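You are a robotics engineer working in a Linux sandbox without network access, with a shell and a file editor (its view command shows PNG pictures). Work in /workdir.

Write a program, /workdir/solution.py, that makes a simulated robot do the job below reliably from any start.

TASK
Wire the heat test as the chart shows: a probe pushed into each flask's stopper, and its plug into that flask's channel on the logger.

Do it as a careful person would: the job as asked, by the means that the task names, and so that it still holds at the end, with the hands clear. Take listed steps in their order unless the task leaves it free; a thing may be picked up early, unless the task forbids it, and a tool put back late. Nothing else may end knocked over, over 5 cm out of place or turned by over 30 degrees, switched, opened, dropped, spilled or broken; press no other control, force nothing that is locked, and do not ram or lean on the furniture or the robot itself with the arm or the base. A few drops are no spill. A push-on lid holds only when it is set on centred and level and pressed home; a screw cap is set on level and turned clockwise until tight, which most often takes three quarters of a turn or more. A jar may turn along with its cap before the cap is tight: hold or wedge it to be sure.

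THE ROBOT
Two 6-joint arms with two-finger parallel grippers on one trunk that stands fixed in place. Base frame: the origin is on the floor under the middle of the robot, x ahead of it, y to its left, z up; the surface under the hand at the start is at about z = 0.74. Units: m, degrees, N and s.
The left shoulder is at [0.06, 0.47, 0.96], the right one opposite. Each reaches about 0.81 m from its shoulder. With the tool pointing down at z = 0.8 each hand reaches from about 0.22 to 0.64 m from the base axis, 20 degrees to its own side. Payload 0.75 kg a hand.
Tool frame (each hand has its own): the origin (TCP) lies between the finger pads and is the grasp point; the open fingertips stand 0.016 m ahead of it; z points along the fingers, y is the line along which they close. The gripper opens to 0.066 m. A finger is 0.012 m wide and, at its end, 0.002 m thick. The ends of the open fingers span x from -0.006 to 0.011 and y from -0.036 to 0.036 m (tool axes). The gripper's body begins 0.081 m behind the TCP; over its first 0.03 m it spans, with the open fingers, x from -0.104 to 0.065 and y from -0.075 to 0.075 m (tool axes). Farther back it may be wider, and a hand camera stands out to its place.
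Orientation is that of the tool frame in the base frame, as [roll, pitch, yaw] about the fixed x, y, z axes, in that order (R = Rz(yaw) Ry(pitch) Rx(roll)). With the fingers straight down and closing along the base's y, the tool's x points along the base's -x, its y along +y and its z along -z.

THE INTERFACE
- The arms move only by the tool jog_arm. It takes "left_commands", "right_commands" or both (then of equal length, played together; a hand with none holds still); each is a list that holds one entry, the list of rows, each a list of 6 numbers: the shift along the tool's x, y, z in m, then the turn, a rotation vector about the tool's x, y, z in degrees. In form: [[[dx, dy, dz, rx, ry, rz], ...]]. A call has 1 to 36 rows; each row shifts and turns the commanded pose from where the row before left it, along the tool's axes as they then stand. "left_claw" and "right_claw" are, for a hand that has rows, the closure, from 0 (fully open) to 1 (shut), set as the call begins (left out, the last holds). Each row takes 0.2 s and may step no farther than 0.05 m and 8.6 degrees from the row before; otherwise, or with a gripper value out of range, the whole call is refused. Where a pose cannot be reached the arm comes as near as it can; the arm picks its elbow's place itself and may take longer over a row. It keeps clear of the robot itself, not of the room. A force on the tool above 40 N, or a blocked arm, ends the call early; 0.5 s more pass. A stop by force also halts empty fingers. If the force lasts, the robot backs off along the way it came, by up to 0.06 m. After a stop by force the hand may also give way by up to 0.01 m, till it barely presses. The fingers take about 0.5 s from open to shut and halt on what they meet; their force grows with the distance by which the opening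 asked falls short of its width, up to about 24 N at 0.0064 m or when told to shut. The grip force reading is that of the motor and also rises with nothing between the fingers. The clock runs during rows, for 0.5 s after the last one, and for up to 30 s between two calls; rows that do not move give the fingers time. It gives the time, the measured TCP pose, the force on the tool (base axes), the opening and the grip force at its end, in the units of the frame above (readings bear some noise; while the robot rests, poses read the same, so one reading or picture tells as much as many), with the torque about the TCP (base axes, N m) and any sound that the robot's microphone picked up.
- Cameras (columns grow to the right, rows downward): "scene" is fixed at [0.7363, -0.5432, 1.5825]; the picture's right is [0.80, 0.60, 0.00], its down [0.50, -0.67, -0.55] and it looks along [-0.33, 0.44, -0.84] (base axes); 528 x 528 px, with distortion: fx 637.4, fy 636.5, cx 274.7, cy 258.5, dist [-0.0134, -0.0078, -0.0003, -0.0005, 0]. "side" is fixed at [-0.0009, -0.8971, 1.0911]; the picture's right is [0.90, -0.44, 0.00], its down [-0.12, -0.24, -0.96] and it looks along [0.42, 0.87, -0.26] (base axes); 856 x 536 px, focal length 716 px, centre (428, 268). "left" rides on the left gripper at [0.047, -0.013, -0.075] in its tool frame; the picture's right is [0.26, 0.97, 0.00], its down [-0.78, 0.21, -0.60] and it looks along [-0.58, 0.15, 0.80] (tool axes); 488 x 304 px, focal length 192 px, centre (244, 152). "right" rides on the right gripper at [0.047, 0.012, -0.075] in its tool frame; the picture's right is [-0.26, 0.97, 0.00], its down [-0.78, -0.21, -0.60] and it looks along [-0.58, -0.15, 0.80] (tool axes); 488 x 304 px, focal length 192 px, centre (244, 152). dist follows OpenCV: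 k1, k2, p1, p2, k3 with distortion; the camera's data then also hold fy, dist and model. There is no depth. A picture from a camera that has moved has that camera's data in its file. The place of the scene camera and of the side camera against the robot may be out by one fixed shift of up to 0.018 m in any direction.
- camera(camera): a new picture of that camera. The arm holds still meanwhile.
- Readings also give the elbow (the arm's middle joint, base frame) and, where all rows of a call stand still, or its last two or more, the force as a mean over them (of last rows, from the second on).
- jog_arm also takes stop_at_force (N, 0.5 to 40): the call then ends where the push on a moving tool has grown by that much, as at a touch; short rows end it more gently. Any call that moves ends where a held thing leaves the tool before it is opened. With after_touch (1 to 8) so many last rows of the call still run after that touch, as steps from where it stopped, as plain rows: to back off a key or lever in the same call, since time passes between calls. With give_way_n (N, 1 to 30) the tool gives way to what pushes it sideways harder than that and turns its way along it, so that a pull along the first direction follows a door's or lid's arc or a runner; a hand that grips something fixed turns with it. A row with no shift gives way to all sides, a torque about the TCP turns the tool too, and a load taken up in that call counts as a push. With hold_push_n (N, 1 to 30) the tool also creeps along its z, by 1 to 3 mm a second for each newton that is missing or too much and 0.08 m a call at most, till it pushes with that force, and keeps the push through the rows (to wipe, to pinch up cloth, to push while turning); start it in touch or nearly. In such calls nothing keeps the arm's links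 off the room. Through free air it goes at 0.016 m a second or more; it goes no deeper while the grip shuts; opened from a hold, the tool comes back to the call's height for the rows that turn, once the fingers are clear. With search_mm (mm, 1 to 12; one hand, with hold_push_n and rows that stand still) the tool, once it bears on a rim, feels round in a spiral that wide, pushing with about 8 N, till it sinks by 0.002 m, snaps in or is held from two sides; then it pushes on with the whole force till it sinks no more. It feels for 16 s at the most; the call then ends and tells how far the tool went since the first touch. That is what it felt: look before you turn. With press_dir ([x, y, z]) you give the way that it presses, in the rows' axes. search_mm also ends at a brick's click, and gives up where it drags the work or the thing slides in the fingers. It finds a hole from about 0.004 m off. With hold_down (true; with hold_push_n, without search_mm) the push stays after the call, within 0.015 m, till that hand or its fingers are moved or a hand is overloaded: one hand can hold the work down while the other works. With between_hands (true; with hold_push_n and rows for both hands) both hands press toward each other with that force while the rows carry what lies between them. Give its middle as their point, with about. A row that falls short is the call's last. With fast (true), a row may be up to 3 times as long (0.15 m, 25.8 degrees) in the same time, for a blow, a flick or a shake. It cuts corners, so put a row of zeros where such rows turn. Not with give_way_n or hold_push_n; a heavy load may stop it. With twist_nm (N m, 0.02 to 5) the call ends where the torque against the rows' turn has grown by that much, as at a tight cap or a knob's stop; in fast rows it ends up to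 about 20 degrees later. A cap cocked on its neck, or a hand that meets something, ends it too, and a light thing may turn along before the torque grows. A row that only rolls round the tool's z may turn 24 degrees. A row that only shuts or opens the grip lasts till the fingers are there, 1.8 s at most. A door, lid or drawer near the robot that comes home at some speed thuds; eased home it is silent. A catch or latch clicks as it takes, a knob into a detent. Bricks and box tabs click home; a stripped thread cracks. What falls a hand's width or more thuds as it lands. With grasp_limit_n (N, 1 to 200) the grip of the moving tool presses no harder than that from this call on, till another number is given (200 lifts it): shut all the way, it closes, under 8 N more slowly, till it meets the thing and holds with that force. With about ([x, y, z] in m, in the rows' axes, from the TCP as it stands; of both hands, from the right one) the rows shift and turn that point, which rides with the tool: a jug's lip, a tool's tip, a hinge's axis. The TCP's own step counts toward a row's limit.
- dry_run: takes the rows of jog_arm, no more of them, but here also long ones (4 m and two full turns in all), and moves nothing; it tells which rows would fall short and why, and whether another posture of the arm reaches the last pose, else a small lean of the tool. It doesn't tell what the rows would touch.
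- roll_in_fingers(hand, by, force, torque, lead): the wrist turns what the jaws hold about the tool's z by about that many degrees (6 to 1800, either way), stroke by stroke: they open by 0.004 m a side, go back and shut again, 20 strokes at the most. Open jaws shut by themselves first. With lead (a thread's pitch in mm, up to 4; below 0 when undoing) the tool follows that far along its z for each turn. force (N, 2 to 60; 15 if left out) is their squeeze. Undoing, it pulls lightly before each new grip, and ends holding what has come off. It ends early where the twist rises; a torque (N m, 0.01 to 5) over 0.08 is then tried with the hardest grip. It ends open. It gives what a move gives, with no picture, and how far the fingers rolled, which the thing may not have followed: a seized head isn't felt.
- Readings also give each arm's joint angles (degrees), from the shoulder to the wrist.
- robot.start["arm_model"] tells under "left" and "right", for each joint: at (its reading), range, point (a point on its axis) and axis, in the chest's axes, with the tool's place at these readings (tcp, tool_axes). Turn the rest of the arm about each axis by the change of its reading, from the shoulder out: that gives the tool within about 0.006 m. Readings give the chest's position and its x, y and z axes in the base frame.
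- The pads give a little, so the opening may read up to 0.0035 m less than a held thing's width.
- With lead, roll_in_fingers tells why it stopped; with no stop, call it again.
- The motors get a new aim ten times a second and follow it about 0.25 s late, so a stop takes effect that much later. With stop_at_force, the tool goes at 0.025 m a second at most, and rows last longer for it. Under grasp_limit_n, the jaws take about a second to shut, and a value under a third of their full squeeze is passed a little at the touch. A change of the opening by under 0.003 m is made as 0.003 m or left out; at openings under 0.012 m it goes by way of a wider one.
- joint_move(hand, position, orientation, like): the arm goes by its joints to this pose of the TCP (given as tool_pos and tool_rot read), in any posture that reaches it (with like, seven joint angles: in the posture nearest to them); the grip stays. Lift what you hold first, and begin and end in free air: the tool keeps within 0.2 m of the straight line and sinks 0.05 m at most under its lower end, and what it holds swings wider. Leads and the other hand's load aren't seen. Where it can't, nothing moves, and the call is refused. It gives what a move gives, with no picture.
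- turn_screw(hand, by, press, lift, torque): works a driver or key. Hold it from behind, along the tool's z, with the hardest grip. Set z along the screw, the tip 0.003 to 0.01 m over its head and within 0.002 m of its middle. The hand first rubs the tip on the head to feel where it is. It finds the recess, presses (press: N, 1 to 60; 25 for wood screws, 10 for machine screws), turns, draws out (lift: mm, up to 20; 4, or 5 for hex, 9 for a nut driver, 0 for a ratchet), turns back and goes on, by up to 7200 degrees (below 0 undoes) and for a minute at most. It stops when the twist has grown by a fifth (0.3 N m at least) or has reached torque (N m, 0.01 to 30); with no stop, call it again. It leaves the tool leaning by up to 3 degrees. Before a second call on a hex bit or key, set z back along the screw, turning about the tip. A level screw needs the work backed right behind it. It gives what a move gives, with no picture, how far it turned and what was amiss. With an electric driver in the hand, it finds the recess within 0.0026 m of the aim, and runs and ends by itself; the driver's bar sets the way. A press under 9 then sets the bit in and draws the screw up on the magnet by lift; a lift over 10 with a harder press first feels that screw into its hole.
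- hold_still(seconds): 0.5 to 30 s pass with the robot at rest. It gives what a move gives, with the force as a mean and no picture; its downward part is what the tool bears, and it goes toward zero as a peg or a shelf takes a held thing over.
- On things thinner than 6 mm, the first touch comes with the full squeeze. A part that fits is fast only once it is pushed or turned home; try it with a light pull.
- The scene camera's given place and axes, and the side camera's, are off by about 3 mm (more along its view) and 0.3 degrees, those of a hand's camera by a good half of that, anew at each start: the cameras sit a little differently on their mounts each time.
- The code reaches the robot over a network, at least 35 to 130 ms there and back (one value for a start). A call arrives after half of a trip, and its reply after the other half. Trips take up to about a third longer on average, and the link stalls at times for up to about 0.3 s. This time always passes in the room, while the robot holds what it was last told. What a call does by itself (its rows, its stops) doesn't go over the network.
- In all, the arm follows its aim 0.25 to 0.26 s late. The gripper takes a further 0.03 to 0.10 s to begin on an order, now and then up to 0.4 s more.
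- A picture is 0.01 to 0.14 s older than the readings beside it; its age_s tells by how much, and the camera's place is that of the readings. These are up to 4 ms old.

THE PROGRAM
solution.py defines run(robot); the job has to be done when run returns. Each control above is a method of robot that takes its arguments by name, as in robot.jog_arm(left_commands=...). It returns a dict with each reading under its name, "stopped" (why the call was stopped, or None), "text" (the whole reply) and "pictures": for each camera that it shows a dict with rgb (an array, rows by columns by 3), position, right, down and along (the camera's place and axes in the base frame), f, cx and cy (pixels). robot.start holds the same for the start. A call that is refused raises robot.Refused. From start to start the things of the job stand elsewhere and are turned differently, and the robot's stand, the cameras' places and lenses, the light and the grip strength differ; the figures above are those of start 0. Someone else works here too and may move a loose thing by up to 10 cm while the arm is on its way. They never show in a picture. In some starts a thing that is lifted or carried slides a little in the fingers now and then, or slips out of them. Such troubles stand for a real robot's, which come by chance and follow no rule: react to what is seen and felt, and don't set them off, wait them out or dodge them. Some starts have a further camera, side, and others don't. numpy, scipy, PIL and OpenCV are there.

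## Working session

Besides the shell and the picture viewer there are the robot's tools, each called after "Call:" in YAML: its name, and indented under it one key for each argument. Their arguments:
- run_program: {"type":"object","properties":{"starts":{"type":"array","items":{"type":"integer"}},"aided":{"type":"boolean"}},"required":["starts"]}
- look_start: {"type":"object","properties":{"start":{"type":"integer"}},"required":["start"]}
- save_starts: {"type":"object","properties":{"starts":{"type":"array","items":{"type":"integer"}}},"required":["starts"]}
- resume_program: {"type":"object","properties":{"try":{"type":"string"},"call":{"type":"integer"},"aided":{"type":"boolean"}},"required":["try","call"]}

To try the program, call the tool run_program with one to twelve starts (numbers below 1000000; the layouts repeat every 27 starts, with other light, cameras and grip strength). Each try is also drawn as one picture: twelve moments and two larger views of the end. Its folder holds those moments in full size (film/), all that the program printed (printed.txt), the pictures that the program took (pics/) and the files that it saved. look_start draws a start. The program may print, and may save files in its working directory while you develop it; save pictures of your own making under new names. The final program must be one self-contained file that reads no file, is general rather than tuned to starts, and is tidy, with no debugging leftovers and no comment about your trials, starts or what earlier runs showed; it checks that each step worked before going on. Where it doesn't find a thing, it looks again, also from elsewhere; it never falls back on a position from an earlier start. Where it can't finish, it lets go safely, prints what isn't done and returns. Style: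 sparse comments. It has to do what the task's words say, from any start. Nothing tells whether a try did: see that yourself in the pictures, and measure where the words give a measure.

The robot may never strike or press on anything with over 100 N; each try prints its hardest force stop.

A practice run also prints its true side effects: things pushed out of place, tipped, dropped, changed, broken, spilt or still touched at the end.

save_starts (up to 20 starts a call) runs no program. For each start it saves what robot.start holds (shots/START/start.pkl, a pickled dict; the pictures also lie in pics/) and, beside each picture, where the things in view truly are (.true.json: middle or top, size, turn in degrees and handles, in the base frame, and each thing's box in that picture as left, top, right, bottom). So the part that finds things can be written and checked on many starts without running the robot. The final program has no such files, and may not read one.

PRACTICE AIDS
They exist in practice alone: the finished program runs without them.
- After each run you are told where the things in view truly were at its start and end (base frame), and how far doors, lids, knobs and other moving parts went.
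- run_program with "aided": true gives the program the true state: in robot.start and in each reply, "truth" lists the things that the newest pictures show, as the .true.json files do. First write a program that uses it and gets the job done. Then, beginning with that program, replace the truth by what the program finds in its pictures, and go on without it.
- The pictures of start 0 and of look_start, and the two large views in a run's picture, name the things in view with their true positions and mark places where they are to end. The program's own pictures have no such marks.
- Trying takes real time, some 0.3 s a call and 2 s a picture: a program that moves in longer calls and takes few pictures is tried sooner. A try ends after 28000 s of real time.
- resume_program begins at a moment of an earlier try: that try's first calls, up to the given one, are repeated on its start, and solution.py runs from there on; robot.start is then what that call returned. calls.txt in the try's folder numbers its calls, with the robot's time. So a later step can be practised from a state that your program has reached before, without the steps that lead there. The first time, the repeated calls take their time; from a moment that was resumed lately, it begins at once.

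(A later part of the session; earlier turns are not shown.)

```bash
cd /workdir && cat src/h_loose.py src/i_job.py
```

```text
class Loose:
    """The parts of one kind that are not yet in place, each under a number that stays with it, and their arm."""

    def __init__(self, room, kind, arm):
        self.room, self.kind, self.arm = room, kind, arm
        self.parts, self.seen = {}, set()
        self.failed = defaultdict(list)
        self.missed = np.zeros(3)
        self.held = None

    def note(self, shots, count):
        """Number the parts that these pictures show, and keep numbers for those still to be found."""
        centre = np.array([0.38, 0.32 * self.arm.sign, self.room.table + RADIUS])
        parts = distinct([part for shot in shots if shot.arm is self.arm for part in self.find(shot, centre, (0.22, 0.32))])
        self.parts = dict(enumerate((parts + [Part(centre, self.arm.sign * Y, 0)] * count)[:count]))

    def others(self, number):
        return [part for n, part in self.parts.items() if n != number]

    def plan(self, number, working):
        return plan_grasp(self.room, self.arm, self.kind, self.parts[number], self.others(number), working, self.failed[number])

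    def find(self, shot, centre, half):
        parts = find_parts(shot, self.kind, np.r_[centre[:2], self.room.table + RADIUS], half)
        return [part for part in parts if part.score > 0.25 and self.room.distance(part.centre + 0.02 * Z) > 0]

    def look(self, points, used, found):
        """Take one more picture of some of these points; returns those that it could not show."""
        shot, rest = self.room.look_at(self.arm, points, used)
        if shot:
            found[:] = distinct(found + self.find(shot, shot.origin, 0.28))
        return rest

    def match(self, found):
        """Give the found parts their numbers, so that as few as possible have moved."""
        if not found:
            return {}
        numbers = list(self.parts)
        cost = [[np.sqrt(length(old.centre - new.centre) + 0.02 * length(old.axis - new.axis) + 0.002) - 0.01 * new.score
                 for new in found] for old in self.parts.values()]
        return {numbers[i]: found[j] for i, j in zip(*linear_sum_assignment(cost))}

    def scan(self, wanted):
        """Bring the places up to date, searching ever wider until the wanted parts are seen; returns the numbers seen."""
        found, used = [], []
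        points = np.array([part.centre for part in self.parts.values()])
        while len(points) and len(found) < len(self.parts):
            points = self.look(points, used, found)
        moved = [(self.parts[n].centre, part.centre) for n, part in self.match(found).items()]
        moved = [old for old, new in moved if length(new - old) > 0.05]
        if moved:
            self.look(np.array(moved), used, found)
        for reach, looks in ((0.0, 2), (0.12, 4), (0.35, 8), (1.0, 12)):
            missing = [number for number in self.parts if number not in self.match(found)]
            if not missing or (reach > 0.12 and not set(missing) & set(wanted)):
                break
            centres = np.array([self.parts[number].centre for number in missing])
            grid = sheet([0.2, -0.62, centres[0, 2]], X, Y, (0.56, 1.25), 0.05).reshape(-1, 3)
            points = np.vstack([centres, grid[(length(grid[:, None] - centres).min(1) < reach) & (self.room.distance(grid) > 0)]])
            for _ in range(looks):
                if len(points) and len(found) < len(self.parts):
                    points = self.look(points, used, found)
        seen = self.match(found)
        debug('scan', self.kind.name, len(used), 'looks;', {n: ((seen[n].centre - p.centre)[:2] * 1e3).round().tolist() if n in seen else None for n, p in self.parts.items()}, len(found))
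        self.parts.update(seen)
        self.seen = set(seen)
        return self.seen

    def pinch(self, number, grasp):
        """Come down on a part, looking again on the way, shut the fingers on it and lift it a little."""
        arm, kind = self.arm, self.kind

        def above(height):
            part = self.parts[number]
            return peering(arm, grasp_pose(kind, part.centre, part.axis, grasp)[0], height)

        def look_again():
            old = self.parts[number]
            near = [part for part in self.find(arm.shoot(), old.centre, 0.012) if part.axis @ old.axis > 0.95]
            debug('refind', near and (((near[0].centre - old.centre) * 1e3).round(1), round(np.cross(old.axis, near[0].axis)[2] / DEG, 1), round(near[0].score, 1)))
            if near:
                self.parts[number] = near[0]
            elif length(old.centre - self.missed) > 0.006:
                self.missed = old.centre
                raise Trouble(f'a {kind.name} is not where it was')

        debug('== grasp', kind.name, number, self.parts[number].centre[:2], self.parts[number].axis[:2].round(2), (np.array(grasp[:3]) / DEG).round())
        hold = grasp_pose(kind, Z, X, grasp)[1]
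        self.failed[number].append(grasp)
        arm.jaws(GAPE)
        self.room.travel(arm, above(0.05))
        look_again()
        arm.glide(above(0.022))
        look_again()
        arm.glide(above(0.006))
        arm.settle(above(0), hold.front, 0.0015)
        debug('down', ((apply(arm.tool(), hold.front) - apply(above(0), hold.front)) * 1e3).round(1), arm.force)
        arm.jaws(0)
        debug('width', arm.width)
        if not arm.holds():
            raise Trouble(f'the fingers did not close on a {kind.name} alone')
        self.held = Held(number, grasp, hold)
        arm.glide(backed_off(arm.tool(), 0.02))
        self.check_grip()
        self.failed[number].clear()

    def check_grip(self):
        if not self.arm.holds():
            raise Trouble(f'a {self.kind.name} has slipped out')

    def where(self):
        """The middle of the held part."""
        front, axis = self.held.hold
        return apply(self.arm.tool(), front - self.kind.body / 2 * axis)

    def carry(self, T, tether=None):
        self.room.travel(self.arm, T, part_points(self.kind, *self.held.hold), tether)
        self.check_grip()

    def release(self):
        arm, self.held = self.arm, None
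        arm.jaws(max(GAPE, arm.width + 0.005))
        if arm.tool()[2, 3] < self.room.table + 0.05:
            arm.glide(backed_off(arm.tool(), 0.04))

    def lay_down(self, tether=None):
        """Put the held part on a free place where it is easy to take."""
        self.check_grip()
        number, grasp, _ = self.held
        part = plan_place(self.room, self.arm, self.kind, self.parts[number], self.others(number), grasp, tether)
        debug('lay', self.kind.name, number, part.centre[:2], part.axis[:2].round(2), tether is None or round(length(part.centre - tether), 2))
        T = grasp_pose(self.kind, part.centre, part.axis, grasp)[0]
        self.carry(backed_off(T, 0.035), tether)
        self.parts[number] = part
        self.arm.glide(backed_off(T, 0.012))
        self.arm.glide(shifted(T, 0.002 * Z), 0.004)
        self.release()

    def pick_up(self, number):
        """Pick a part up in whatever way is easiest."""
        plans = [plan for plan in (self.plan(number, False), self.plan(number, True)) if plan]
        if not plans:
            raise Trouble(f'a {self.kind.name} lies where it cannot be gripped')
        self.pinch(number, min(plans, key=lambda plan: plan[1])[0])

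    def take(self, number, tether=None):
        """Pick a part up for its insertion; one that lies awkwardly is first laid elsewhere."""
        fine, rough = self.plan(number, True), self.plan(number, False)
        debug('plans', fine and round(fine[1]), rough and round(rough[1]))
        if not fine or (rough and fine[1] > rough[1] + 25):
            self.pick_up(number)
            self.lay_down(tether)
            self.locate(number)
            fine = self.plan(number, True)
        if not fine:
            raise Trouble(f'a {self.kind.name} lies where it cannot be gripped')
        self.pinch(number, fine[0])

    def locate(self, number):
        if number not in self.scan([number]):
            raise Trouble(f'a {self.kind.name} was not found')

    def fitting(self, index):
        """Raise the held part, and see how it lies in the hand."""
        self.arm.glide(shifted(self.arm.tool(), max(self.room.table + 0.06 - self.where()[2], 0) * Z), 0.015)
        self.check_grip()
        hold = measure_hold([self.arm.shoot()], self.kind, self.held.hold)[0]
        return Fitting(self.room, self.arm, self.kind, hold, self.room.opening(self.kind, index))

    def insert(self, fitting, index, tether):
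        """Put the held part into an opening; True if it went home."""
        fitting.enter(tether)
        home = fitting.seat()
        self.room.standing.append((self.kind, index))
        del self.parts[self.held.number]
        self.held = None
        return home


# x, y, z, yaw, tilt and bank of the left hand; the right one mirrors them.
SURVEY = [(0.30, 0.20, 1.05, 0, -10, 0), (0.40, 0.16, 1.04, -30, -15, 0), (0.42, 0.14, 1.00, -15, 20, 0),
          (0.34, 0.20, 1.00, 10, 35, 0), (0.42, 0.30, 1.08, -35, 30, 0), (0.36, 0.36, 1.12, -40, 0, -20),
          (0.42, 0.40, 1.02, 0, -15, 0), (0.28, 0.40, 1.00, 20, -20, 0), (0.30, 0.30, 0.98, -70, -35, 0),
          (0.38, 0.26, 1.00, -90, -45, 0), (0.36, 0.18, 1.06, -90, -20, 20), (0.30, 0.14, 1.10, -45, 5, 15)]


def sweep(arm, offset):
    """Pictures of the table from many sides."""
    arm.jaws(arm.OPENING)
    shots = [arm.shoot()]
    for x, y, z, yaw, tilt, bank in SURVEY:
        R = aimed(arm.sign * yaw * DEG, tilt * DEG, arm.sign * bank * DEG)
        q = arm.solve(pose(np.add([x, y, z], offset) * [1, arm.sign, 1], R))
        if arm.kin.room(q) > -4 * DEG:
            arm.move(q, 0.035)
            shots.append(arm.shoot())
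    return shots


def attempt(step, *args):
    """Run a step that the job can do without."""
    try:
        step(*args)
    except Trouble as trouble:
        print(f'Going on although {trouble}.')


class Job:
    def __init__(self, robot):
        self.arms = self.left, self.right = [Arm(robot, side) for side in ('left', 'right')]
        self.room = Room(self.arms)
        self.probes = self.plugs = None
        self.wiring = []
        self.partner = {}
        self.plugged = {}
        self.undone = []

    def survey(self):
        """Calibrate both arms, find the logger, the flasks and the leads, and read the chart."""
        for arm in self.arms:
            arm.move(arm.solve(parked(arm)), 0.035)
        for offset in ((0, 0, 0), (0.015, -0.03, 0.01), (-0.02, 0.03, 0.015), (0, -0.06, 0.02)):
            self.room, shots = Room(self.arms), []
            for arm in self.arms:
                shots += sweep(arm, offset)
                self.room.park(arm)
            try:
                return self.understand(shots)
            except Trouble as trouble:
                print(f'Looking again: {trouble}.')
        raise Trouble('the bench could not be made out')

    def understand(self, shots):
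        room, points = self.room, calibrate(self.arms, shots)
        room.sockets = find_sockets(shots, np.array([0.52, -0.08, room.table + LOGGER_HEIGHT]), (0.17, 0.42))
        if room.sockets is None:
            raise Trouble('the logger was not found')
        room.table = np.median(room.sockets[:, 2]) - LOGGER_HEIGHT
        holes = find_flasks(shots, np.array([0.54, 0.22, room.table + FLASK_HEIGHT]), (0.16, 0.36))
        room.holes = sorted(holes, key=lambda hole: length(hole - room.sockets[0]))
        room.chart = find_chart(points, room.logger_frame())
        room.marks = top_marks(shots, room.logger_frame(), 0.14)[0]
        room.clutter = find_clutter(shots, room.table)
        self.wiring = read_chart(shots, room)
        self.probes, self.plugs = Loose(room, PROBE, self.left), Loose(room, PLUG, self.right)
        for loose in (self.probes, self.plugs):
            loose.note(shots, len(self.wiring))
        debug('table', room.table, 'wiring', np.array(self.wiring).T.tolist(), [[p.centre[:2].round(3).tolist() for p in l.parts.values()] for l in (self.probes, self.plugs)])

    def tether(self, probe):
        """Where the other end of a probe's lead is held fast, if it is."""
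        for socket, number in self.plugged.items():
            if number == probe:
                return self.room.sockets[socket] + (PLUG.body + BOOT) * Z
        return self.plugs.where() if self.plugs.held else None

    def next_plug(self):
        """The plug in sight that lies farthest back, unless another lead runs along it or it could not be gripped."""
        plugs = self.plugs

        def cost(number):
            centre = plugs.parts[number].centre
            crowded = any(lead_distance(centre, other) < 0.02 for other in plugs.others(number))
            stuck = not (plugs.plan(number, False) or plugs.plan(number, True))
            return 0.1 * crowded + 0.03 * len(plugs.failed[number]) + stuck - centre[0]

        if not plugs.scan([]) and not plugs.scan(plugs.parts):
            raise Trouble('a plug was not found')
        return min(plugs.seen, key=cost)

    def tug(self):
        """Lift the held plug until one probe follows; returns that probe's number."""
        probes, plugs = self.probes, self.plugs
        free = [n for n in probes.parts if n not in self.partner.values()]
        if len(free) == 1:
            return free[0]
        for rise in (0.05, 0.04, 0.04, 0.03, 0.03):
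            before, known = dict(probes.parts), probes.seen
            away = unit((plugs.where() - np.mean([before[n].centre for n in free], 0)) * [0.3, 1, 0])
            plugs.carry(shifted(self.right.tool(), 0.018 * away + rise * Z))
            known = known & probes.scan(free)
            gone = {n: (probes.parts[n].centre - before[n].centre) @ away for n in free}
            first, second = sorted(free, key=gone.get)[::-1][:2]
            if known >= set(free) and 0.009 < gone[first] < 0.06 and gone[second] < 0.4 * gone[first]:
                return first
        plugs.failed[plugs.held.number].append(plugs.held.grasp)
        raise Trouble('no single probe followed a plug')

    def peel(self, line):
        """Draw a lead that runs under the logger out toward the robot, with a hand at each end."""
        room = self.room
        if room.logger_distance(line).min() < 0.002:
            front = room.sockets[:, 0].min() - 0.13
            inward = 0.5 * max(length(self.probes.where() - self.plugs.where()) - SPAN - 0.04, 0)
            for loose in (self.probes, self.plugs):
                x, _, z = loose.where()
                debug('peel', loose.where().round(2), front, inward)
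                loose.carry(shifted(loose.arm.tool(), [min(front - x, 0), -loose.arm.sign * inward, room.table + 0.05 - z]))

    def bring_over(self, fitting):
        """Carry the plug over its socket, and hold its probe out so that the lead hangs clear of the logger."""
        probes, anchor = self.probes, fitting.spot + (PLUG.body + BOOT) * Z
        if length(probes.where() - anchor) < SPAN:
            fitting.hover(probes.where())
        probes.carry(plan_hold_out(self.room, self.left, probes.held.grasp, anchor, self.plugs.where()), self.plugs.where())
        fitting.hover(probes.where())

    def plug_in(self, socket):
        probes, plugs = self.probes, self.plugs
        probes.scan(probes.parts)
        self.room.follow_logger(self.right)
        plug = self.next_plug()
        plugs.take(plug)
        if plug not in self.partner:
            self.partner[plug] = self.tug()
            debug('partner', self.partner)
        probe, fitting = self.partner[plug], plugs.fitting(socket)
        probes.locate(probe)
        probes.pick_up(probe)
        self.peel(np.linspace(plugs.parts[plug].centre, probes.parts[probe].centre))
        self.bring_over(fitting)
        home = plugs.insert(fitting, socket, probes.where())
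        self.plugged[socket] = probe
        self.free_hands()
        return home

    def probe_in(self, socket, flask):
        probes, probe = self.probes, self.plugged[socket]
        probes.locate(probe)
        probes.take(probe, self.tether(probe))
        return probes.insert(probes.fitting(flask), flask, self.tether(probe))

    def free_hands(self):
        """Put down or let go of whatever the fingers have."""
        for loose in (self.probes, self.plugs):
            if loose.held:
                attempt(loose.lay_down, self.tether(loose.held.number) if loose is self.probes else None)
            if loose.held or loose.arm.width < GAPE - 0.005:
                attempt(loose.release)

    def persist(self, what, step, *args):
        """Try a step until it works, and note it if it does not."""
        for _ in range(8):
            try:
                if step(*args):
                    return
                break
            except Trouble as trouble:
                print(f'Trying again with {what}: {trouble}.')
                self.free_hands()
        self.undone.append(what)

    def wire(self):
        for socket, _ in self.wiring:
            self.persist(f'the plug for socket {socket + 1}', self.plug_in, socket)
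        attempt(self.room.park, self.right)
        for socket, flask in sorted(self.wiring, key=lambda pair: pair[1]):
            if socket in self.plugged:
                self.persist(f'the probe for socket {socket + 1}', self.probe_in, socket, flask)
        attempt(self.room.park, self.left)


def run(robot):
    job = Job(robot)
    try:
        job.survey()
    except Trouble as trouble:
        print(f'Nothing is wired: {trouble}.')
        return
    job.wire()
    print('Not done: ' + ', '.join(job.undone) + '.' if job.undone else 'All leads are wired as the chart shows.')
```

```bash
cd /workdir && cat src/f_grasp.py src/g_fit.py
```

```text
Grasp = namedtuple('Grasp', 'tilt bank skew depth')
Hold = namedtuple('Hold', 'front axis')
Held = namedtuple('Held', 'number grasp hold')
WORK_TILT = 41 * DEG
GAPE = 0.027
SETBACK = 0.0145
MM = 4  # samples in a millimetre of a strip


def grasp_pose(kind, centre, axis, grasp):
    """The tool pose for a grasp, with the camera on the side of the tip; also where the part then lies in the hand."""
    tilt, bank, skew, depth = (np.asarray(v, float) for v in grasp)
    R = aimed(np.arctan2(axis[..., 1], axis[..., 0]) + np.pi + skew, -tilt, bank)
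    along = np.stack([np.cos(tilt), 0 * tilt, np.sin(tilt)], -1)
    share = ramp(tilt, 0, 25 * DEG)[..., None]
    pinch = 0.016 * Z + (0.002 - 0.006 * share) * X - depth[..., None] * np.cross(along, Y)
    setback = kind.body / 2 + share * (SETBACK - kind.body / 2)
    T = pose(centre + axis * (kind.body / 2 - setback) - (R @ pinch[..., None])[..., 0], R)
    return T, Hold(pinch + setback * along, along)


def peering(arm, T, height):
    """A pose above a grasp from which the camera sees the part between the fingers."""
    return backed_off(T, height) @ pose(-0.1 * arm.sign * height * Y)


def part_points(kind, front, axis):
    return front + np.linspace(-kind.body - BOOT, kind.pin, 9)[:, None] * axis


def grasp_choices(working):
    """Grasps that suit the insertion, or any that will do to shift a part; best first."""
    tilts, banks, skews = ((41, 45, 38), (0, 8, 15, 21), (0, 6)) if working else (
        (-20, 0, 20, 35), (0, 10, 20, 28, 35), (0, 12, 24))
    rows = np.array([(t, b * i, s * j) for t in tilts for b in banks for s in skews
                     for i in (1, -1)[:1 + (b > 0)] for j in (1, -1)[:1 + (s > 0)]], float)
    cost = abs(rows - [tilts[0] if working else 15, 0, 0]) @ [1.5 if working else 0.3, 1.2, 1]
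    tilt, bank, skew = np.radians(rows[np.argsort(cost)]).T
    depth = np.minimum((RADIUS - 0.011 * np.sin(abs(bank))) / np.cos(bank), 0.0055)
    return Grasp(tilt, bank, skew, depth), np.sort(cost)


def plan_grasp(room, arm, kind, part, others, working, failed):
    """The cheapest grasp that is in reach and free of collision, with its cost; None if there is none."""
    grasps, cost = grasp_choices(working)
    for grasp in failed:
        cost = cost + 20 * np.exp(-(length(np.transpose(grasps[:3]) - grasp[:3]) / (12 * DEG)) ** 2)
    T, _ = grasp_pose(kind, part.centre, part.axis, grasps)
    q, above = arm.solve(T), arm.solve(peering(arm, T, 0.05))
    slack = np.minimum(arm.kin.room(q), arm.kin.room(above))
    ok = np.flatnonzero(slack > 4 * DEG)
    if not len(ok):
        return None
    gap = np.minimum(*(room.clearance(arm, joints[ok], GAPE, alone=True) for joints in (q, above)))
    cost = cost[ok] + 2000 * np.maximum(0.012 - gap, 0) + np.maximum(12 - slack[ok] / DEG, 0)
    hand = apply(T[ok], np.vstack([finger_points(GAPE), BODY]))
    for other in others:
        near = rod_distance(hand, other.centre - 0.018 * other.axis, other.centre + 0.018 * other.axis, RADIUS).min(1)
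        cost += 4000 * np.maximum(0.002 - near, 0)
    cost[gap < 0.0045] = np.inf
    best = cost.argmin()
    return (Grasp(*(v[ok[best]] for v in grasps)), cost[best]) if np.isfinite(cost[best]) else None


def lead_distance(points, part):
    """From points to the first stretch of a part's lead."""
    return rod_distance(points, part.centre - 0.03 * part.axis, part.centre - 0.2 * part.axis, 0)


def plan_place(room, arm, kind, part, others, grasp, tether):
    """Where to lay a held part, near its old place, so that it is easy to take and leaves little slack to a tether."""
    x, y, angle = (v.ravel() for v in np.meshgrid(
        np.arange(0.24, 0.5, 0.02), np.arange(0.08, 0.51, 0.02), np.radians(np.arange(15, 121, 15))))
    centre, axis = np.c_[x, arm.sign * y, np.full(len(x), room.table + RADIUS)], heading(arm.sign * angle)
    spine = centre[:, None] + np.linspace(-0.04, kind.body / 2 + kind.pin, 6)[:, None] * axis[:, None]
    cost = length(centre - part.centre) + 0.06 * length(axis - part.axis) + 10 * np.maximum(0.02 - room.distance(spine).min(1), 0)
    things = np.vstack([room.clutter] + [part_points(kind, p.centre + p.axis * kind.body / 2, p.axis) for p in others])
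    if len(things):
        cost += 10 * np.maximum(0.035 - KDTree(things).query(spine)[0].min(1), 0)
    for other in others:
        cost += 5 * np.maximum(0.025 - lead_distance(centre, other), 0)
    if tether is not None:
        slack = SPAN - length(centre - tether)
        cost += 20 * np.maximum(-slack, 0) + 1.3 * np.maximum(slack - 0.03, 0)
    for way in (grasp, Grasp(*(v[0] for v in grasp_choices(True)[0]))):
        T = grasp_pose(kind, centre, axis, way)[0]
        slack = np.minimum(*(arm.kin.room(arm.solve(backed_off(T, up))) for up in (0, 0.05)))
        ok = slack > 4 * DEG
        cost[ok] += np.maximum(12 * DEG - slack[ok], 0) + 40 * np.maximum(
            0.014 - room.clearance(arm, arm.solve(T[ok]), GAPE, alone=True), 0) * (way is not grasp)
        cost[~ok] = np.inf
    return Part(centre[cost.argmin()], axis[cost.argmin()], part.score) if np.isfinite(cost.min()) else part


def plan_hold_out(room, arm, grasp, anchor, other):
    """A hand pose that holds a probe up with its lead drawn out from an anchor, and still slack to another point."""
    away, up, swing = (v.ravel() for v in np.radians(np.meshgrid(np.arange(95, 131, 5), np.arange(6, 31, 4), np.arange(-45, 46, 15))))
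    centre = anchor + SPAN * (heading(away) * np.cos(up)[:, None] + np.sin(up)[:, None] * Z)
    T, hold = grasp_pose(PROBE, centre, heading(away + swing), grasp)
    cost = 2 * abs(away - 105 * DEG) + abs(up - 20 * DEG) + 0.3 * abs(swing) + 50 * np.maximum(length(centre - other) - SPAN - 0.01, 0)
    ok = np.flatnonzero(arm.kin.room(arm.solve(T)) > 8 * DEG)
    if len(ok):
        ok = ok[room.clearance(arm, arm.solve(T[ok]), arm.width, part_points(PROBE, *hold), alone=True) > 0.03]
    if not len(ok):
        raise Trouble('no free place to hold a probe')
    debug('hold out', centre[ok[cost[ok].argmin()]].round(2), round(cost[ok].min(), 2))
    return T[ok[cost[ok].argmin()]]


def window(profile, first, last):
    """Means over a window that runs from first to last samples ahead, along the first axis."""
    return np.roll(ndimage.uniform_filter1d(profile, last - first + 1, 0), -((first + last + 1) // 2), 0)


def part_strip(shots, kind, hold):
    """Points of the tool frame along and across a part, and how each picture shows them."""
    strip = sheet(hold.front - (kind.body + 0.04) * hold.axis - 0.012 * Y, hold.axis, Y,
                  (kind.body + kind.pin + 0.07, 0.0241), 0.001 / MM)
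    rgb = np.stack([shot.sample(apply(shot.tool, strip)) for shot in shots], 2)
    tone = ndimage.gaussian_filter(np.sqrt(rgb), (1, 1, 0, 0))
    return strip, rgb, tone, np.median(length(window(tone, 1, MM) - window(tone, -MM, -1)), -1)


def rear_rim(kind, rgb, tone, step):
    """Row and lane of a strip at which the black boot meets the body."""
    light = ndimage.uniform_filter1d(np.median(tone.max(-1), -1), 2 * MM, 1)
    cable = ndimage.maximum_filter1d(np.median(orange(rgb), -1), 3 * MM, 1)
    rim = np.minimum(window(light, MM, 5 * MM), window(light, 1, MM)) - np.maximum(
        window(light, -MM, -1), window(light, -9 * MM, -MM))
    rim = rim * (0.3 + window(cable, -17 * MM, -14 * MM))
    rim = ndimage.uniform_filter1d(rim, 5 * MM, 1)[22 * MM:58 * MM, 8 * MM:16 * MM]
    if rim.max() < 1:
        raise Trouble(f'the {kind.name} is not seen between the fingers')
    row, lane = np.add(np.unravel_index(rim.argmax(), rim.shape), (22 * MM, 8 * MM))
    return row - MM + step[row - MM:row + MM, lane - MM:lane + MM + 1].mean(1).argmax(), lane


def rear_shift(shot, kind, hold):
    """How far a part's rear end lies behind where the hold puts it."""
    return 0.04 - rear_rim(kind, *part_strip([shot], kind, hold)[1:])[0] / MM / 1000


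def along_pin(shots, kind, hold):
    """The hold, shifted and swung sideways to where the pictures show the pin."""
    strip, _, tone, _ = part_strip(shots, kind, hold)
    ridge = np.minimum(*(length(tone - np.roll(tone, k * 3 * MM, 1)) for k in (-1, 1)))
    ridge = ndimage.uniform_filter1d(np.minimum(ridge, 3).mean(-1), 2 * MM, 1)
    offset, slope, ahead = np.meshgrid(np.linspace(-2, 2, 17), np.linspace(-0.2, 0.2, 41), np.linspace(0.25, 0.85, 40) * kind.pin * 1000)
    lanes = 12 + offset + slope * (ahead + SETBACK * 1000)
    score = ndimage.map_coordinates(ridge, [(kind.body * 1000 + 40 + ahead) * MM, lanes * MM], order=1).mean(-1)
    best = (score - 0.1 * offset[..., 0] ** 2 - 10 * slope[..., 0] ** 2).argmax()
    offset, slope = offset[..., 0].flat[best] / 1000, slope[..., 0].flat[best]
    debug('pin', round(offset * 1e3, 1), round(slope / DEG, 1), round(score.flat[best], 2))
    return Hold(hold.front + (offset + slope * SETBACK) * Y, unit(hold.axis + slope * Y))


def landmarks(shots, kind, hold):
    """Points of the tool frame in line with a held part's rear rim, front rim and tip; and whether the tip was plain."""
    strip, rgb, tone, step = part_strip(shots, kind, hold)
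    row, lane = rear_rim(kind, rgb, tone, step)
    first = row + round((kind.body * 1000 - 2) * MM)
    shoulders = step[first:first + 9 * MM][:, lane + np.r_[-4 * MM:-3 * MM + 1, 3 * MM:4 * MM + 1]]
    front = first + shoulders.mean(1).argmax()
    shaft, ahead = window(tone, -4 * MM, -MM), window(tone, 2, 2 * MM)
    sides = [np.roll(shaft, k * 3 * MM, 1) for k in (-1, 1)]
    end = np.min([length(shaft - other) for other in sides + [ahead]], 0) + length(window(tone, -MM, -1) - window(tone, 1, MM))
    end = np.median(end - np.mean([length(side - ahead) for side in sides], 0), -1)
    end = ndimage.gaussian_filter(end, (0.5, 2)) * np.exp(-(np.linspace(-12, 12, end.shape[1]) / 3) ** 2)
    first = front + round(kind.pin * 600 * MM)
    end = end[first:first + round(kind.pin * 700 * MM)]
    tip = tuple(np.add(np.unravel_index(end.argmax(), end.shape), (first, 0)))
    debug('marks', np.round(np.array([(row, lane), (front, lane), tip]) / MM - [kind.body * 1000 + 40, 12], 2).tolist(), round(end.max(), 1))
    return np.array([strip[row, lane], strip[front, lane], strip[tip]]), end.max() > 3.3


def measure_hold(shots, kind, hold):
    """Where the held part lies in the hand, starting from where it was thought to be; and whether its tip was seen."""
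    eye, hold = shots[0].arm.eye()[:3, 3], along_pin(shots, kind, hold)
    marks, tip_seen = landmarks(shots, kind, hold)
    ways = np.array([hold.axis, Y, np.cross(Y, hold.axis)])

    def moved(x):
        axis = rotation(x[3] * Y) @ unit(hold.axis + x[4] * Y)
        return Hold(hold.front + x[:3] @ ways + SETBACK * (axis - hold.axis), axis)

    def misses(x, doubt):
        front, axis = moved(x)
        up = np.cross(Y, axis)
        points = np.array([front - (kind.body + 0.0003) * axis + 0.0072 * up, front + 0.0061 * up,
                           front + (kind.pin - 0.0003) * axis])
        off = np.cross(unit(points - eye), unit(marks - eye)) / [[0.02, 0.003, 0.02], [0.02, 0.005, 0.02], [doubt] * 3]
        return np.r_[off.ravel(), x / [0.004, 0.001, 0.0012, 4 * DEG, 2 * DEG]]

    with_tip, without = (least_squares(misses, np.zeros(5), x_scale=[0.001] * 3 + [0.02] * 2, args=[doubt])
                         for doubt in (0.002, 1))
    tip_seen = tip_seen and with_tip.cost < without.cost + 6
    debug('hold', (with_tip.x[:3] * 1e3).round(1), (with_tip.x[3:] / DEG).round(1), round(with_tip.cost, 1), round(without.cost, 1), tip_seen)
    return moved((with_tip if tip_seen else without).x), tip_seen


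def stands_proud(shot, kind, spot):
    """How much higher than home a part stands in the opening at a spot."""
    into_hand = inverse(shot.tool)
    return rear_shift(shot, kind, Hold(apply(into_hand, spot), into_hand[:3, :3] @ -Z))


def upright(yaw, hold):
    """The hand's orientation that points a held part straight down."""
    R = aimed(yaw, np.arctan2(hold.axis[0], hold.axis[2]))
    return rotation(np.cross(R @ hold.axis, -Z)) @ R


class Fitting:
    """Puts the part that an arm holds into the opening at a spot."""

    def __init__(self, room, arm, kind, hold, spot):
        self.room, self.arm, self.kind, self.spot = room, arm, kind, spot
        self.sag = arm.sag()
        yaws = np.radians(np.arange(-60, 61, 5))
        R = np.array([upright(yaw, hold) for yaw in yaws])
        high, low = (arm.solve(placed(hold.front, spot + up * Z, R)) for up in (kind.pin + 0.02, 0.008))
        slack = np.minimum(arm.kin.room(high), arm.kin.room(low)) / DEG
        ok = np.flatnonzero(slack > 2)
        if not len(ok):
            raise Trouble(f'the opening for a {kind.name} is out of reach')
        gap = room.clearance(arm, low[ok], GAPE, alone=True)
        self.yaw = yaws[ok[(np.minimum(slack[ok], 25) - 0.2 * abs(yaws[ok] / DEG) + 3000 * np.minimum(gap, 0.008)).argmax()]]
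        self.ahead, self.aside = heading(self.yaw), heading(self.yaw + arm.sign * np.pi / 2)
        self.take(hold)
        debug('yaw', round(self.yaw / DEG), 'slack', slack[yaws == self.yaw].round(), 'gap', gap[yaws[ok] == self.yaw])

    def take(self, hold):
        self.hold, self.tip, self.R = hold, hold.front + self.kind.pin * hold.axis, upright(self.yaw, hold)
        if not 0.007 < (hold.front - [-0.004, 0, 0.016]) @ hold.axis < self.kind.body - 0.006:
            raise Trouble(f'a {self.kind.name} has slid in the fingers')

    def where(self):
        return apply(self.arm.tool(), self.tip)

    def local(self, v):
        return (np.array([self.ahead, self.aside, Z]) @ v * 1e3).round(1)

    def at(self, place):
        return placed(self.tip, place, self.R)

    def hover(self, tether):
        """Carry the part to a place well above the opening."""
        T = self.at(self.spot + np.outer([0.13, 0.1, 0.07], Z) - 0.04 * self.ahead)
        T = T[(self.arm.kin.room(self.arm.solve(T)) > 3 * DEG).argmax()]
        self.room.travel(self.arm, T, part_points(self.kind, *self.hold), tether)

    def line_up(self, tether, short):
        """Hold the tip before plain ground beside the opening and measure both; None if one is in doubt."""
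        shots, tip = [], self.tip
        sight = self.R @ unit(self.tip - self.arm.eye()[:3, 3])
        aside = np.sign(self.kind.beside) * (self.kind.opening[0] * 1.7 + 0.006) * self.aside
        for side, back in ((1, 0.05), (-0.9, 0.04), (1, 0.03)):
            T = self.at(self.spot + side * aside - back * sight - short * self.kind.pin * self.ahead)
            if not shots:
                self.room.travel(self.arm, T, part_points(self.kind, *self.hold), tether)
            self.arm.glide(T)
            shots.append(self.arm.shoot())
        if not self.arm.holds():
            raise Trouble(f'a {self.kind.name} has slipped out')
        hold, tip_seen = measure_hold(shots, self.kind, self.hold)
        self.take(hold)
        near = self.spot
        if self.kind is PLUG:
            motion = self.room.logger_motion(shots)
            if motion is None or length(apply(motion, near) - near) > 0.015:
                raise Trouble('the logger has moved')
            near = apply(motion, near)
        seen = [(shot, find_spot(shot, near, self.kind.opening, 0.009, 3)) for shot in shots]
        debug('spots', [None if s is None else ((s - self.spot) * 1e3).round(1).tolist()[:2] for _, s in seen])
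        debug('lead on it', lead_on(self, shots))
        seen = [(shot.origin, unit(spot - shot.origin)) for shot, spot in seen if spot is not None]
        if len(seen) >= 2 and tip_seen and length(self.tip - tip) < 0.006:
            return np.median([origin + ray * (ray @ (self.spot - origin)) for origin, ray in seen], 0)

    def press(self, axis, force, by):
        """Step down while bearing on the tip with a force; returns how far it sank."""
        arm, start = self.arm, self.where()
        T = self.at(np.r_[(start + axis)[:2] / 2, start[2] - by])
        arm.move(arm.solve(T), 0.006, self.sag + arm.sag_under(self.tip, force))
        return (start - self.where())[2]

    def tap(self, place, floor):
        """Let the tip down on a place; True if it goes on to the floor instead of bearing."""
        self.arm.glide(self.at(place + 0.008 * Z))
        self.arm.settle(self.at(place + 0.005 * Z), self.tip, 0.0015, 2)
        self.sag, pressed = self.arm.sag(), 0
        while pressed < (0.005 if self.arm.force[2] > 5 else 0.01) and self.where()[2] > floor:
            height = self.where()[2] - 0.0018
            self.arm.glide(self.at(np.r_[place[:2], height]), 0.004)
            pressed = max(0, pressed + self.where()[2] - height)
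        debug('tap', self.local(self.where() - place), self.arm.force)
        return self.where()[2] <= floor

    def lift_off(self):
        self.arm.relax(self.sag)
        self.arm.glide(self.at(self.where() + 0.005 * Z))

    def find_mouth(self, spot):
        """Touch down beside the opening, and see from there where the tip has to go; None if the part has shifted."""
        if self.tap(spot + self.kind.beside * self.aside - 0.06 * self.kind.pin * self.ahead, spot[2] - 0.008):
            self.lift_off()
            return None
        level, shot = self.where()[2], self.arm.shoot()
        self.lift_off()
        sight = unit(spot - shot.origin)
        mouth = find_spot(shot, spot + sight * (level - spot[2]) / sight[2], self.kind.opening, 0.005, 3)
        shift = rear_shift(shot, self.kind, self.hold)
        debug('mouth', None if mouth is None else self.local(mouth - spot), 'shift', round(shift * 1e3, 1))
        return mouth if abs(shift) < 0.0015 else None

    def feel_for(self, mouth, doubt):
        """Tap where the opening is likeliest, ruling out each place that bears; True once the tip is in."""
        spring = (0.0007 + 0.022 * self.kind.pin) * unit((self.arm.kin.shoulder - mouth) * [1, 1, 0])
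        points, floor = level_sheet(mouth, 0.007, 0.00025), mouth[2] - self.kind.play
        chance = np.exp(-(length(points - mouth - np.mean([spring] + self.arm.offsets, 0)) / doubt) ** 2)
        for _ in range(6):
            place = points.reshape(-1, 3)[ndimage.gaussian_filter(chance, 3).argmax()]
            self.tap(place, floor)
            for force in (5, 6, 7, 8):
                if floor < self.where()[2] < mouth[2] - 0.0006:
                    self.press(self.where(), -force * Z, self.kind.play / 2)
                    debug('  chamfer', self.local(self.where() - mouth))
            debug('  aim', self.local(place - mouth), 'at', self.local(self.where() - mouth))
            if self.where()[2] <= floor:
                self.spot = place
                self.arm.offsets.append(((place + self.where()) / 2 - mouth) * [1, 1, 0])
                return True
            chance *= 1 - 0.85 * np.exp(-(length((points - (place + self.where()) / 2)[..., :2]) / 0.0011) ** 4)
            self.lift_off()
        return False

    def enter(self, tether):
        """Get the tip into the opening, whose place is then known."""
        for short, doubt in zip((0.12, 0.12, 0.02, 0.22, 0.12), (0.0019, 0.0028, 0.0022, 0.0036, 0.0028)):
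            spot = self.line_up(tether, short)
            mouth = None if spot is None else self.find_mouth(spot)
            if mouth is not None and self.feel_for(mouth, doubt):
                return
        raise Trouble(f'a {self.kind.name} did not find its opening')

    def push(self):
        """Push straight down, rocking the part when it sticks; True if it snapped home."""
        force, sunk, snapped = 3, 0.002, False
        for step in range(70):
            rock = 0.4 * max(force - 7, 0) * heading(self.yaw + np.pi + 2.4 * step)
            sunk = self.press(self.spot, rock - force * Z, np.clip(1.5 * sunk, 0.001, 0.005))
            force = max(0, force + 3 - 1200 * sunk)
            short = self.where()[2] - self.spot[2] + self.kind.pin
            debug('  push', self.local(self.where() - self.spot), self.arm.force, round(force), (rotation_vector(self.arm.tool()[:3, :3] @ self.R.T) / DEG).round(1), self.arm.snapped)
            if length((self.where() - self.spot)[:2]) > 0.008:
                self.lift_off()
                raise Trouble(f'a {self.kind.name} went past its opening')
            if snapped or short < -0.005 or force > (17 if short < 0.001 else 27) or length(self.arm.force) > 32:
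                break
            snapped = self.arm.snapped
        return snapped or self.arm.snapped

    def let_go(self):
        """Open the fingers and draw them back from around the standing part."""
        self.arm.relax(self.sag)
        self.arm.jaws(GAPE)
        self.arm.glide(shifted(self.arm.tool(), 0.004 * Z - 0.03 * self.ahead))
        self.arm.glide(shifted(self.arm.tool(), 0.01 * Z - 0.04 * self.ahead), 0.02)

    def seat(self):
        """Push the part home and let go; take a new grip and push again while it stands proud."""
        snapped, before = False, np.inf
        for _ in range(4):
            snapped |= self.push()
            self.let_go()
            self.arm.jaws(self.arm.OPENING)
            proud = stands_proud(self.arm.shoot(), self.kind, self.spot)
            debug('seat', snapped, round(proud * 1e3, 1))
            if proud < 0.0015 + 0.0006 * snapped or (snapped and before - 0.001 < proud < 0.004):
                return True
            before = proud
            T = self.at(self.spot + (proud - self.kind.pin) * Z)
            self.arm.jaws(GAPE)
            self.arm.glide(shifted(T, 0.002 * Z - 0.025 * self.ahead))
            self.arm.glide(T)
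            self.arm.settle(T, self.hold.front, 0.001)
            self.sag = self.arm.sag()
            self.arm.jaws(0)
        self.let_go()
        return False
```

```bash
cd /workdir && cat src/e_room.py; cat dev/e8.py; cat dev/head.py; cat build.py
```

```text
def box_points(low, high, step=0.014):
    """Points on the faces of a box."""
    axes = [np.linspace(a, b, max(2, int((b - a) / step) + 2)) for a, b in zip(low, high)]
    points = np.stack(np.meshgrid(*axes), -1).reshape(-1, 3)
    return points[((points == low) | (points == high)).any(1)]


BODY = np.vstack([box_points((-0.032, -0.076, -0.111), (0.037, 0.076, -0.080), 0.02),
                  box_points((-0.106, -0.022, -0.138), (-0.050, 0.022, -0.094), 0.025),
                  box_points((0.036, -0.026, -0.090), (0.064, 0.026, -0.062), 0.03),
                  box_points((-0.040, -0.040, -0.235), (0.040, 0.040, -0.120), 0.05)])


def finger_points(width):
    return np.array([(0.002 + x * (0.006 + min(0.36 * d, 0.022)), y * (width / 2 + thick), 0.016 - d)
                     for d in (0, 0.005, 0.012, 0.022, 0.035, 0.05, 0.065, 0.08) for x in (-1, 0, 1) for y in (-1, 1)
                     for thick in (0, 0.002 + min(0.5 * d, 0.036))])


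def post_distance(points, top, radius):
    return np.maximum(length(points[..., :2] - top[:2]) - radius, points[..., 2] - top[2])


def rod_distance(points, a, b, radius):
    t = np.clip((points - a) @ (b - a) / ((b - a) @ (b - a)), 0, 1)
    return length(points - a - t[..., None] * (b - a)) - radius


def parked(arm):
    return pose([0.30, 0.42 * arm.sign, 1.08], aimed(0, 0))


class Room:
    """What the hands have to keep clear of."""
    DECK_FRONT, DECK_TOP = 0.18, 0.835

    def __init__(self, arms):
        self.arms = arms
        self.table = 0.74
        self.holes = []
        self.sockets = self.marks = self.chart = None
        self.standing = []
        self.clutter = np.zeros((0, 3))
        self.views = {}

    def other(self, arm):
        return self.arms[arm is self.arms[0]]

    def logger_frame(self):
        """At the middle of the sockets; x leads away from the robot."""
        left = unit((self.sockets[0] - self.sockets[-1]) * [1, 1, 0])
        return pose(self.sockets.mean(0), np.c_[np.cross(left, Z), left, Z])

    def opening(self, kind, index):
        return (self.sockets if kind is PLUG else self.holes)[index]

    def logger_motion(self, shots):
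        return match_logger(shots, self.logger_frame(), self.marks)

    def logger_distance(self, points):
        return (abs(apply(inverse(self.logger_frame()), points) - LOGGER_MIDDLE + LOGGER_HEIGHT * Z) - LOGGER_HALF).max(-1)

    def distance(self, points):
        """From points to the nearest thing that stands on the table or belongs to the robot's stand."""
        gaps = [np.maximum(points[..., 0] - self.DECK_FRONT, points[..., 2] - self.DECK_TOP)]
        gaps += [post_distance(points, arm.kin.shoulder + 0.04 * Z, 0.085) for arm in self.arms]
        for hole in self.holes:
            gaps += [post_distance(points, hole, STOPPER_RADIUS),
                     post_distance(points, hole - 0.016 * Z, FLASK_RADIUS + 0.003)]
        gaps += [post_distance(points, self.opening(kind, index) + (kind.body + BOOT) * Z, RADIUS) for kind, index in self.standing]
        if self.sockets is not None:
            gaps.append(self.logger_distance(points))
        if self.chart is not None:
            foot, normal = self.chart
            gaps.append(np.maximum((points - foot) @ normal, points[..., 2] - foot[2] - 0.28))
        return np.min(gaps, 0)

    def in_sight(self, origin, points):
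        """Whether nothing known stands between a camera and these points."""
        lines = points[..., None, :] + np.linspace(0.08, 0.85, 14)[:, None] * (origin - points)[..., None, :]
        return (self.distance(lines) > 0.004).all(-1)

    def clearance(self, arm, q, width, load=None, alone=False):
        """The least gap around the arm, its hand and its load for each row of joint angles."""
        elbow, wrist, tool = arm.kin.joints(q + arm.calibration[:6])
        fingers = finger_points(width) if load is None else np.vstack([finger_points(width), load])
        body = apply(tool, BODY)
        points = np.concatenate([body, apply(tool, fingers)], 1)
        forearm = np.linspace(elbow, wrist, 6, axis=1)
        gaps = [self.distance(points).min(1), self.distance(forearm).min(1) - 0.04,
                body[..., 2].min(1) - self.table, points[..., 2].min(1) - self.table + 0.008]
        if not alone:
            other = self.other(arm)
            elbow, wrist, tool = other.kin.joints(other.q)
            both = np.concatenate([body[:, ::3], forearm], 1)
            gaps += [rod_distance(both, elbow, wrist, 0.08).min(1), rod_distance(both, wrist, tool[:3, 3], 0.11).min(1)]
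        return np.min(gaps, 0)

    def passable(self, arm, stops, load):
        """Whether a path through these joint angles stays clear, with more margin away from its ends."""
        q = np.vstack([np.linspace(a, b, 2 + int(abs(b - a).max() / (2.5 * DEG))) for a, b in zip(stops, stops[1:])])
        gap = self.clearance(arm, q, arm.width, load)
        gone = np.r_[0, np.cumsum(length(np.diff(arm.kin.tool(q)[:, :3, 3], axis=0)))]
        ends = np.minimum(gap[0] + 0.25 * np.maximum(gone - 0.1, 0), gap[-1] + 0.25 * np.maximum(gone[-1] - gone - 0.1, 0))
        return (gap > np.minimum(0.022, 0.75 * ends - 0.002)).all()

    def route(self, arm, T, load=None, tether=None):
        """Joint angles that lead over or around what is in the way, or None; tether is a place to stay near."""
        goal = arm.solve(T)

        def detours(T):
            found = [(0, [])]
            for up in (0.04, 0.09, 0.15, 0.22, 0.3):
                for inward in (0, 0.4, 0.8):
                    p = T[:3, 3] + up * Z + inward * ([0.33, 0.3 * arm.sign, 0] - T[:3, 3] * [1, 1, 0])
                    if tether is not None:
                        slack = max(0.47, length(T[:3, 3] - tether) - 0.3 * up)
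                        p = tether + unit(p - tether) * min(length(p - tether), slack)
                    q = arm.solve(pose(p, T[:3, :3]))
                    if arm.kin.room(q) > 2 * DEG and p[2] < 1.16:
                        found.append((length(p - T[:3, 3]), [q]))
            return found

        if arm.kin.room(goal) > 0:
            routes = [(a + b, out + back + [goal]) for a, out in detours(arm.tool()) for b, back in detours(T)]
            for _, stops in sorted(routes, key=lambda route: route[0]):
                if self.passable(arm, [arm.q] + stops, load):
                    return stops

    def travel(self, arm, T, load=None, tether=None):
        """Carry the hand to a pose, if need be after moving the other hand aside or going back the way it came."""
        other, stops = self.other(arm), self.route(arm, T, load, tether)
        if not stops and not other.holds():
            self.follow(other, self.route(other, parked(other)) or [], 0.035)
            stops = self.route(arm, T, load, tether)
        while not stops and arm.trail and self.clearance(arm, arm.q[None], arm.width, load) < 0.03:
            arm.move(arm.trail.pop(), 0.02)
            stops = self.route(arm, T, load, tether)
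        if not stops:
            raise Trouble(f'no free way for the {arm.side} hand')
        self.follow(arm, stops, 0.035 if load is None else 0.022)

    def follow(self, arm, stops, step):
        arm.trail = [arm.q]
        for q in stops:
            arm.move(q, step)
            arm.trail.append(q)

    def park(self, arm):
        self.travel(arm, parked(arm))

    def viewpoint(self, arm, points, used):
        """The hand pose, away from the used ones, that shows most of these points on the table; and which it shows."""
        if arm not in self.views:
            x, y, z, yaw, tilt = (v.ravel() for v in np.meshgrid(
                np.arange(0.26, 0.62, 0.07), np.arange(-0.05, 0.56, 0.075), (0.22, 0.28, 0.34),
                np.radians([-90, -45, 0, 45, 90]), np.radians([-35, -15, 10])))
            T = pose(np.c_[x, arm.sign * y, self.table + z], aimed(yaw, tilt))
            T = T[arm.kin.room(arm.solve(T)) > 10 * DEG]
            self.views[arm] = T[self.clearance(arm, arm.solve(T), arm.OPENING, alone=True) > 0.05]
        T = self.views[arm]
        cameras = T @ arm.eye()
        sights = cameras[:, None, :3, 3] - points
        shows = (length(sights) < 0.43) & (unit(sights)[..., 2] > 0.7)
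        for corner in 0.036 * heading(np.arange(4) * np.pi / 2):
            local = apply(inverse(cameras), points + corner)
            shows &= arm.lens.free(arm.lens.centre + arm.lens.f * local[..., :2] / np.maximum(local[..., 2:], 1e-3))
        view, point = np.nonzero(shows)
        shows[view, point] = self.in_sight(cameras[view, :3, 3], points[point])
        worth = (shows * (1 + 0.1 / length(sights))).sum(1) - 0.2 * abs(arm.solve(T) - arm.q).max(1)
        best = np.argsort(-worth)[:200]
        worth[best] += 100 * (self.clearance(arm, arm.solve(T[best]), arm.OPENING, alone=not self.other(arm).holds()) > 0.03)
        for earlier in used:
            worth[length(cameras[:, :3, 3] - earlier) < 0.07] = -np.inf
        return T[worth.argmax()], shows[worth.argmax()]

    def look_at(self, arm, points, used):
        """A picture of some of these points from a new side, or None; and the points that it does not show."""
        T, shown = self.viewpoint(arm, points, used)
        if not shown.any():
            return None, points[:0]
        if arm.width < arm.OPENING - 0.005:
            arm.jaws(arm.OPENING)
        self.travel(arm, T)
        shot = arm.shoot()
        used.append(shot.origin)
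        return shot, points[~shown]

    def follow_logger(self, arm):
        """Bring the logger's place up to date."""
        shots, used = [], []
        for spread in (1, 1, 2, 2, 2):
            points = level_sheet(LOGGER_MIDDLE, spread * LOGGER_HALF[:2], 0.03).reshape(-1, 3)
            shot, _ = self.look_at(arm, apply(self.logger_frame(), points), used)
            shots += [shot] if shot else []
            motion = self.logger_motion(shots) if shot else None
            if motion is not None:
                moved = apply(motion, self.sockets)
                if length(moved - self.sockets).max() > 0.005:
                    self.sockets = moved
                return
        raise Trouble('the logger was not found')
Job.probe_in=lambda s,a,b: True


import sys, pickle, time, traceback
np.set_printoptions(precision=4, suppress=True, linewidth=200)
class Rec:
    def __init__(s, robot):
        s.r = robot; s.start = robot.start; s.Refused = robot.Refused; s.log = []; s.npic = 0; s.old = []
        if RESUME:
            s.start, log = pickle.load(open('/workdir/runs/%s/rec.pkl' % RESUME[0], 'rb')); s.old = log[:int(RESUME[1])]
    def __getattr__(s, name):
        def call(**kw):
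            if len(s.log) < len(s.old):
                entry = s.old[len(s.log)]; assert entry[0] == name, ('replay', len(s.log), entry[0], name); s.log.append(entry)
                if isinstance(entry[2], str): raise s.Refused(entry[2])
                for k, v in kw.items():
                    if k.endswith('commands') and (np.shape(v) != np.shape(entry[1][k]) or abs(np.array(v) - entry[1][k]).max() > 2e-3): print('REPLAY DIFFERS')
                r = dict(entry[2]); r['pictures'] = {k: {**p, 'rgb': cv2.imdecode(p['rgb'], 1)} for k, p in r['pictures'].items()}
                s.npic += bool(r['pictures']); s.last = r
                return r
            try: r = getattr(s.r, name)(**kw)
            except s.Refused as e:
                s.log.append((name, kw, str(e))); raise
            c = dict(r); c['pictures'] = {k: {**p, 'rgb': cv2.imencode('.png', np.asarray(p['rgb']))[1]} for k, p in (r.get('pictures') or {}).items()}
            s.npic += bool(c['pictures']); s.log.append((name, kw, c)); s.last = r
            return r
        return call
_run = run
def run(robot):
    rec = Rec(robot); old = sys.stdout
    class Out:
        def __init__(s): s.f = open('out.txt', 'w', buffering=1); s.nl = True
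        def write(s, t):
            if s.nl and t: s.f.write('[c%d p%d] ' % (len(rec.log), rec.npic))
            s.f.write(t); s.nl = t.endswith('\n') if t else s.nl
        def flush(s): pass
    sys.stdout = Out()
    try: _run(rec)
    except Exception: print(traceback.format_exc())
    finally:
        sys.stdout = old
        pickle.dump((rec.start, rec.log), open('rec.pkl', 'wb'))
        print('\n'.join(l[:130] for l in open('out.txt').read().split('\n') if re.search('] (Trying|Looking|Going|Not done|All leads|Traceback|Nothing)', l))[:700])
import re
def lead_on(self, shots):
    points = level_sheet(self.spot + 0.002 * Z, 0.016, 0.001).reshape(-1, 3)
    rgb = [shot.sample(points) for shot in shots]
    lead = np.min([np.where(shot.sees(points), orange(c) * ramp(c[:, 0] - c[:, 2], 30, 70), 1) for shot, c in zip(shots, rgb)], 0)
    lead = (points - self.spot)[(lead > 0.5) & np.any([shot.sees(points) for shot in shots], 0)] * [1, 1, 0]
    return int((length(lead) < RADIUS).sum()), len(lead)
import sys,glob
src=''.join(open(f).read() for f in sorted(glob.glob('/workdir/src/*.py')))
if __name__=='__main__':
    if sys.argv[1]=='final':
        import re
        src=re.sub(r'^ *debug\(.*\n','',src,flags=re.M)
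    else:
        src+='\ndebug=print\n'+(open(sys.argv[2]).read() if len(sys.argv)>2 and sys.argv[2]!='-' else '')+open('/workdir/dev/head.py').read()+'\nRESUME=%r\n'%(sys.argv[3:] or None)
    open('/workdir/solution.py','w').write(src)
```

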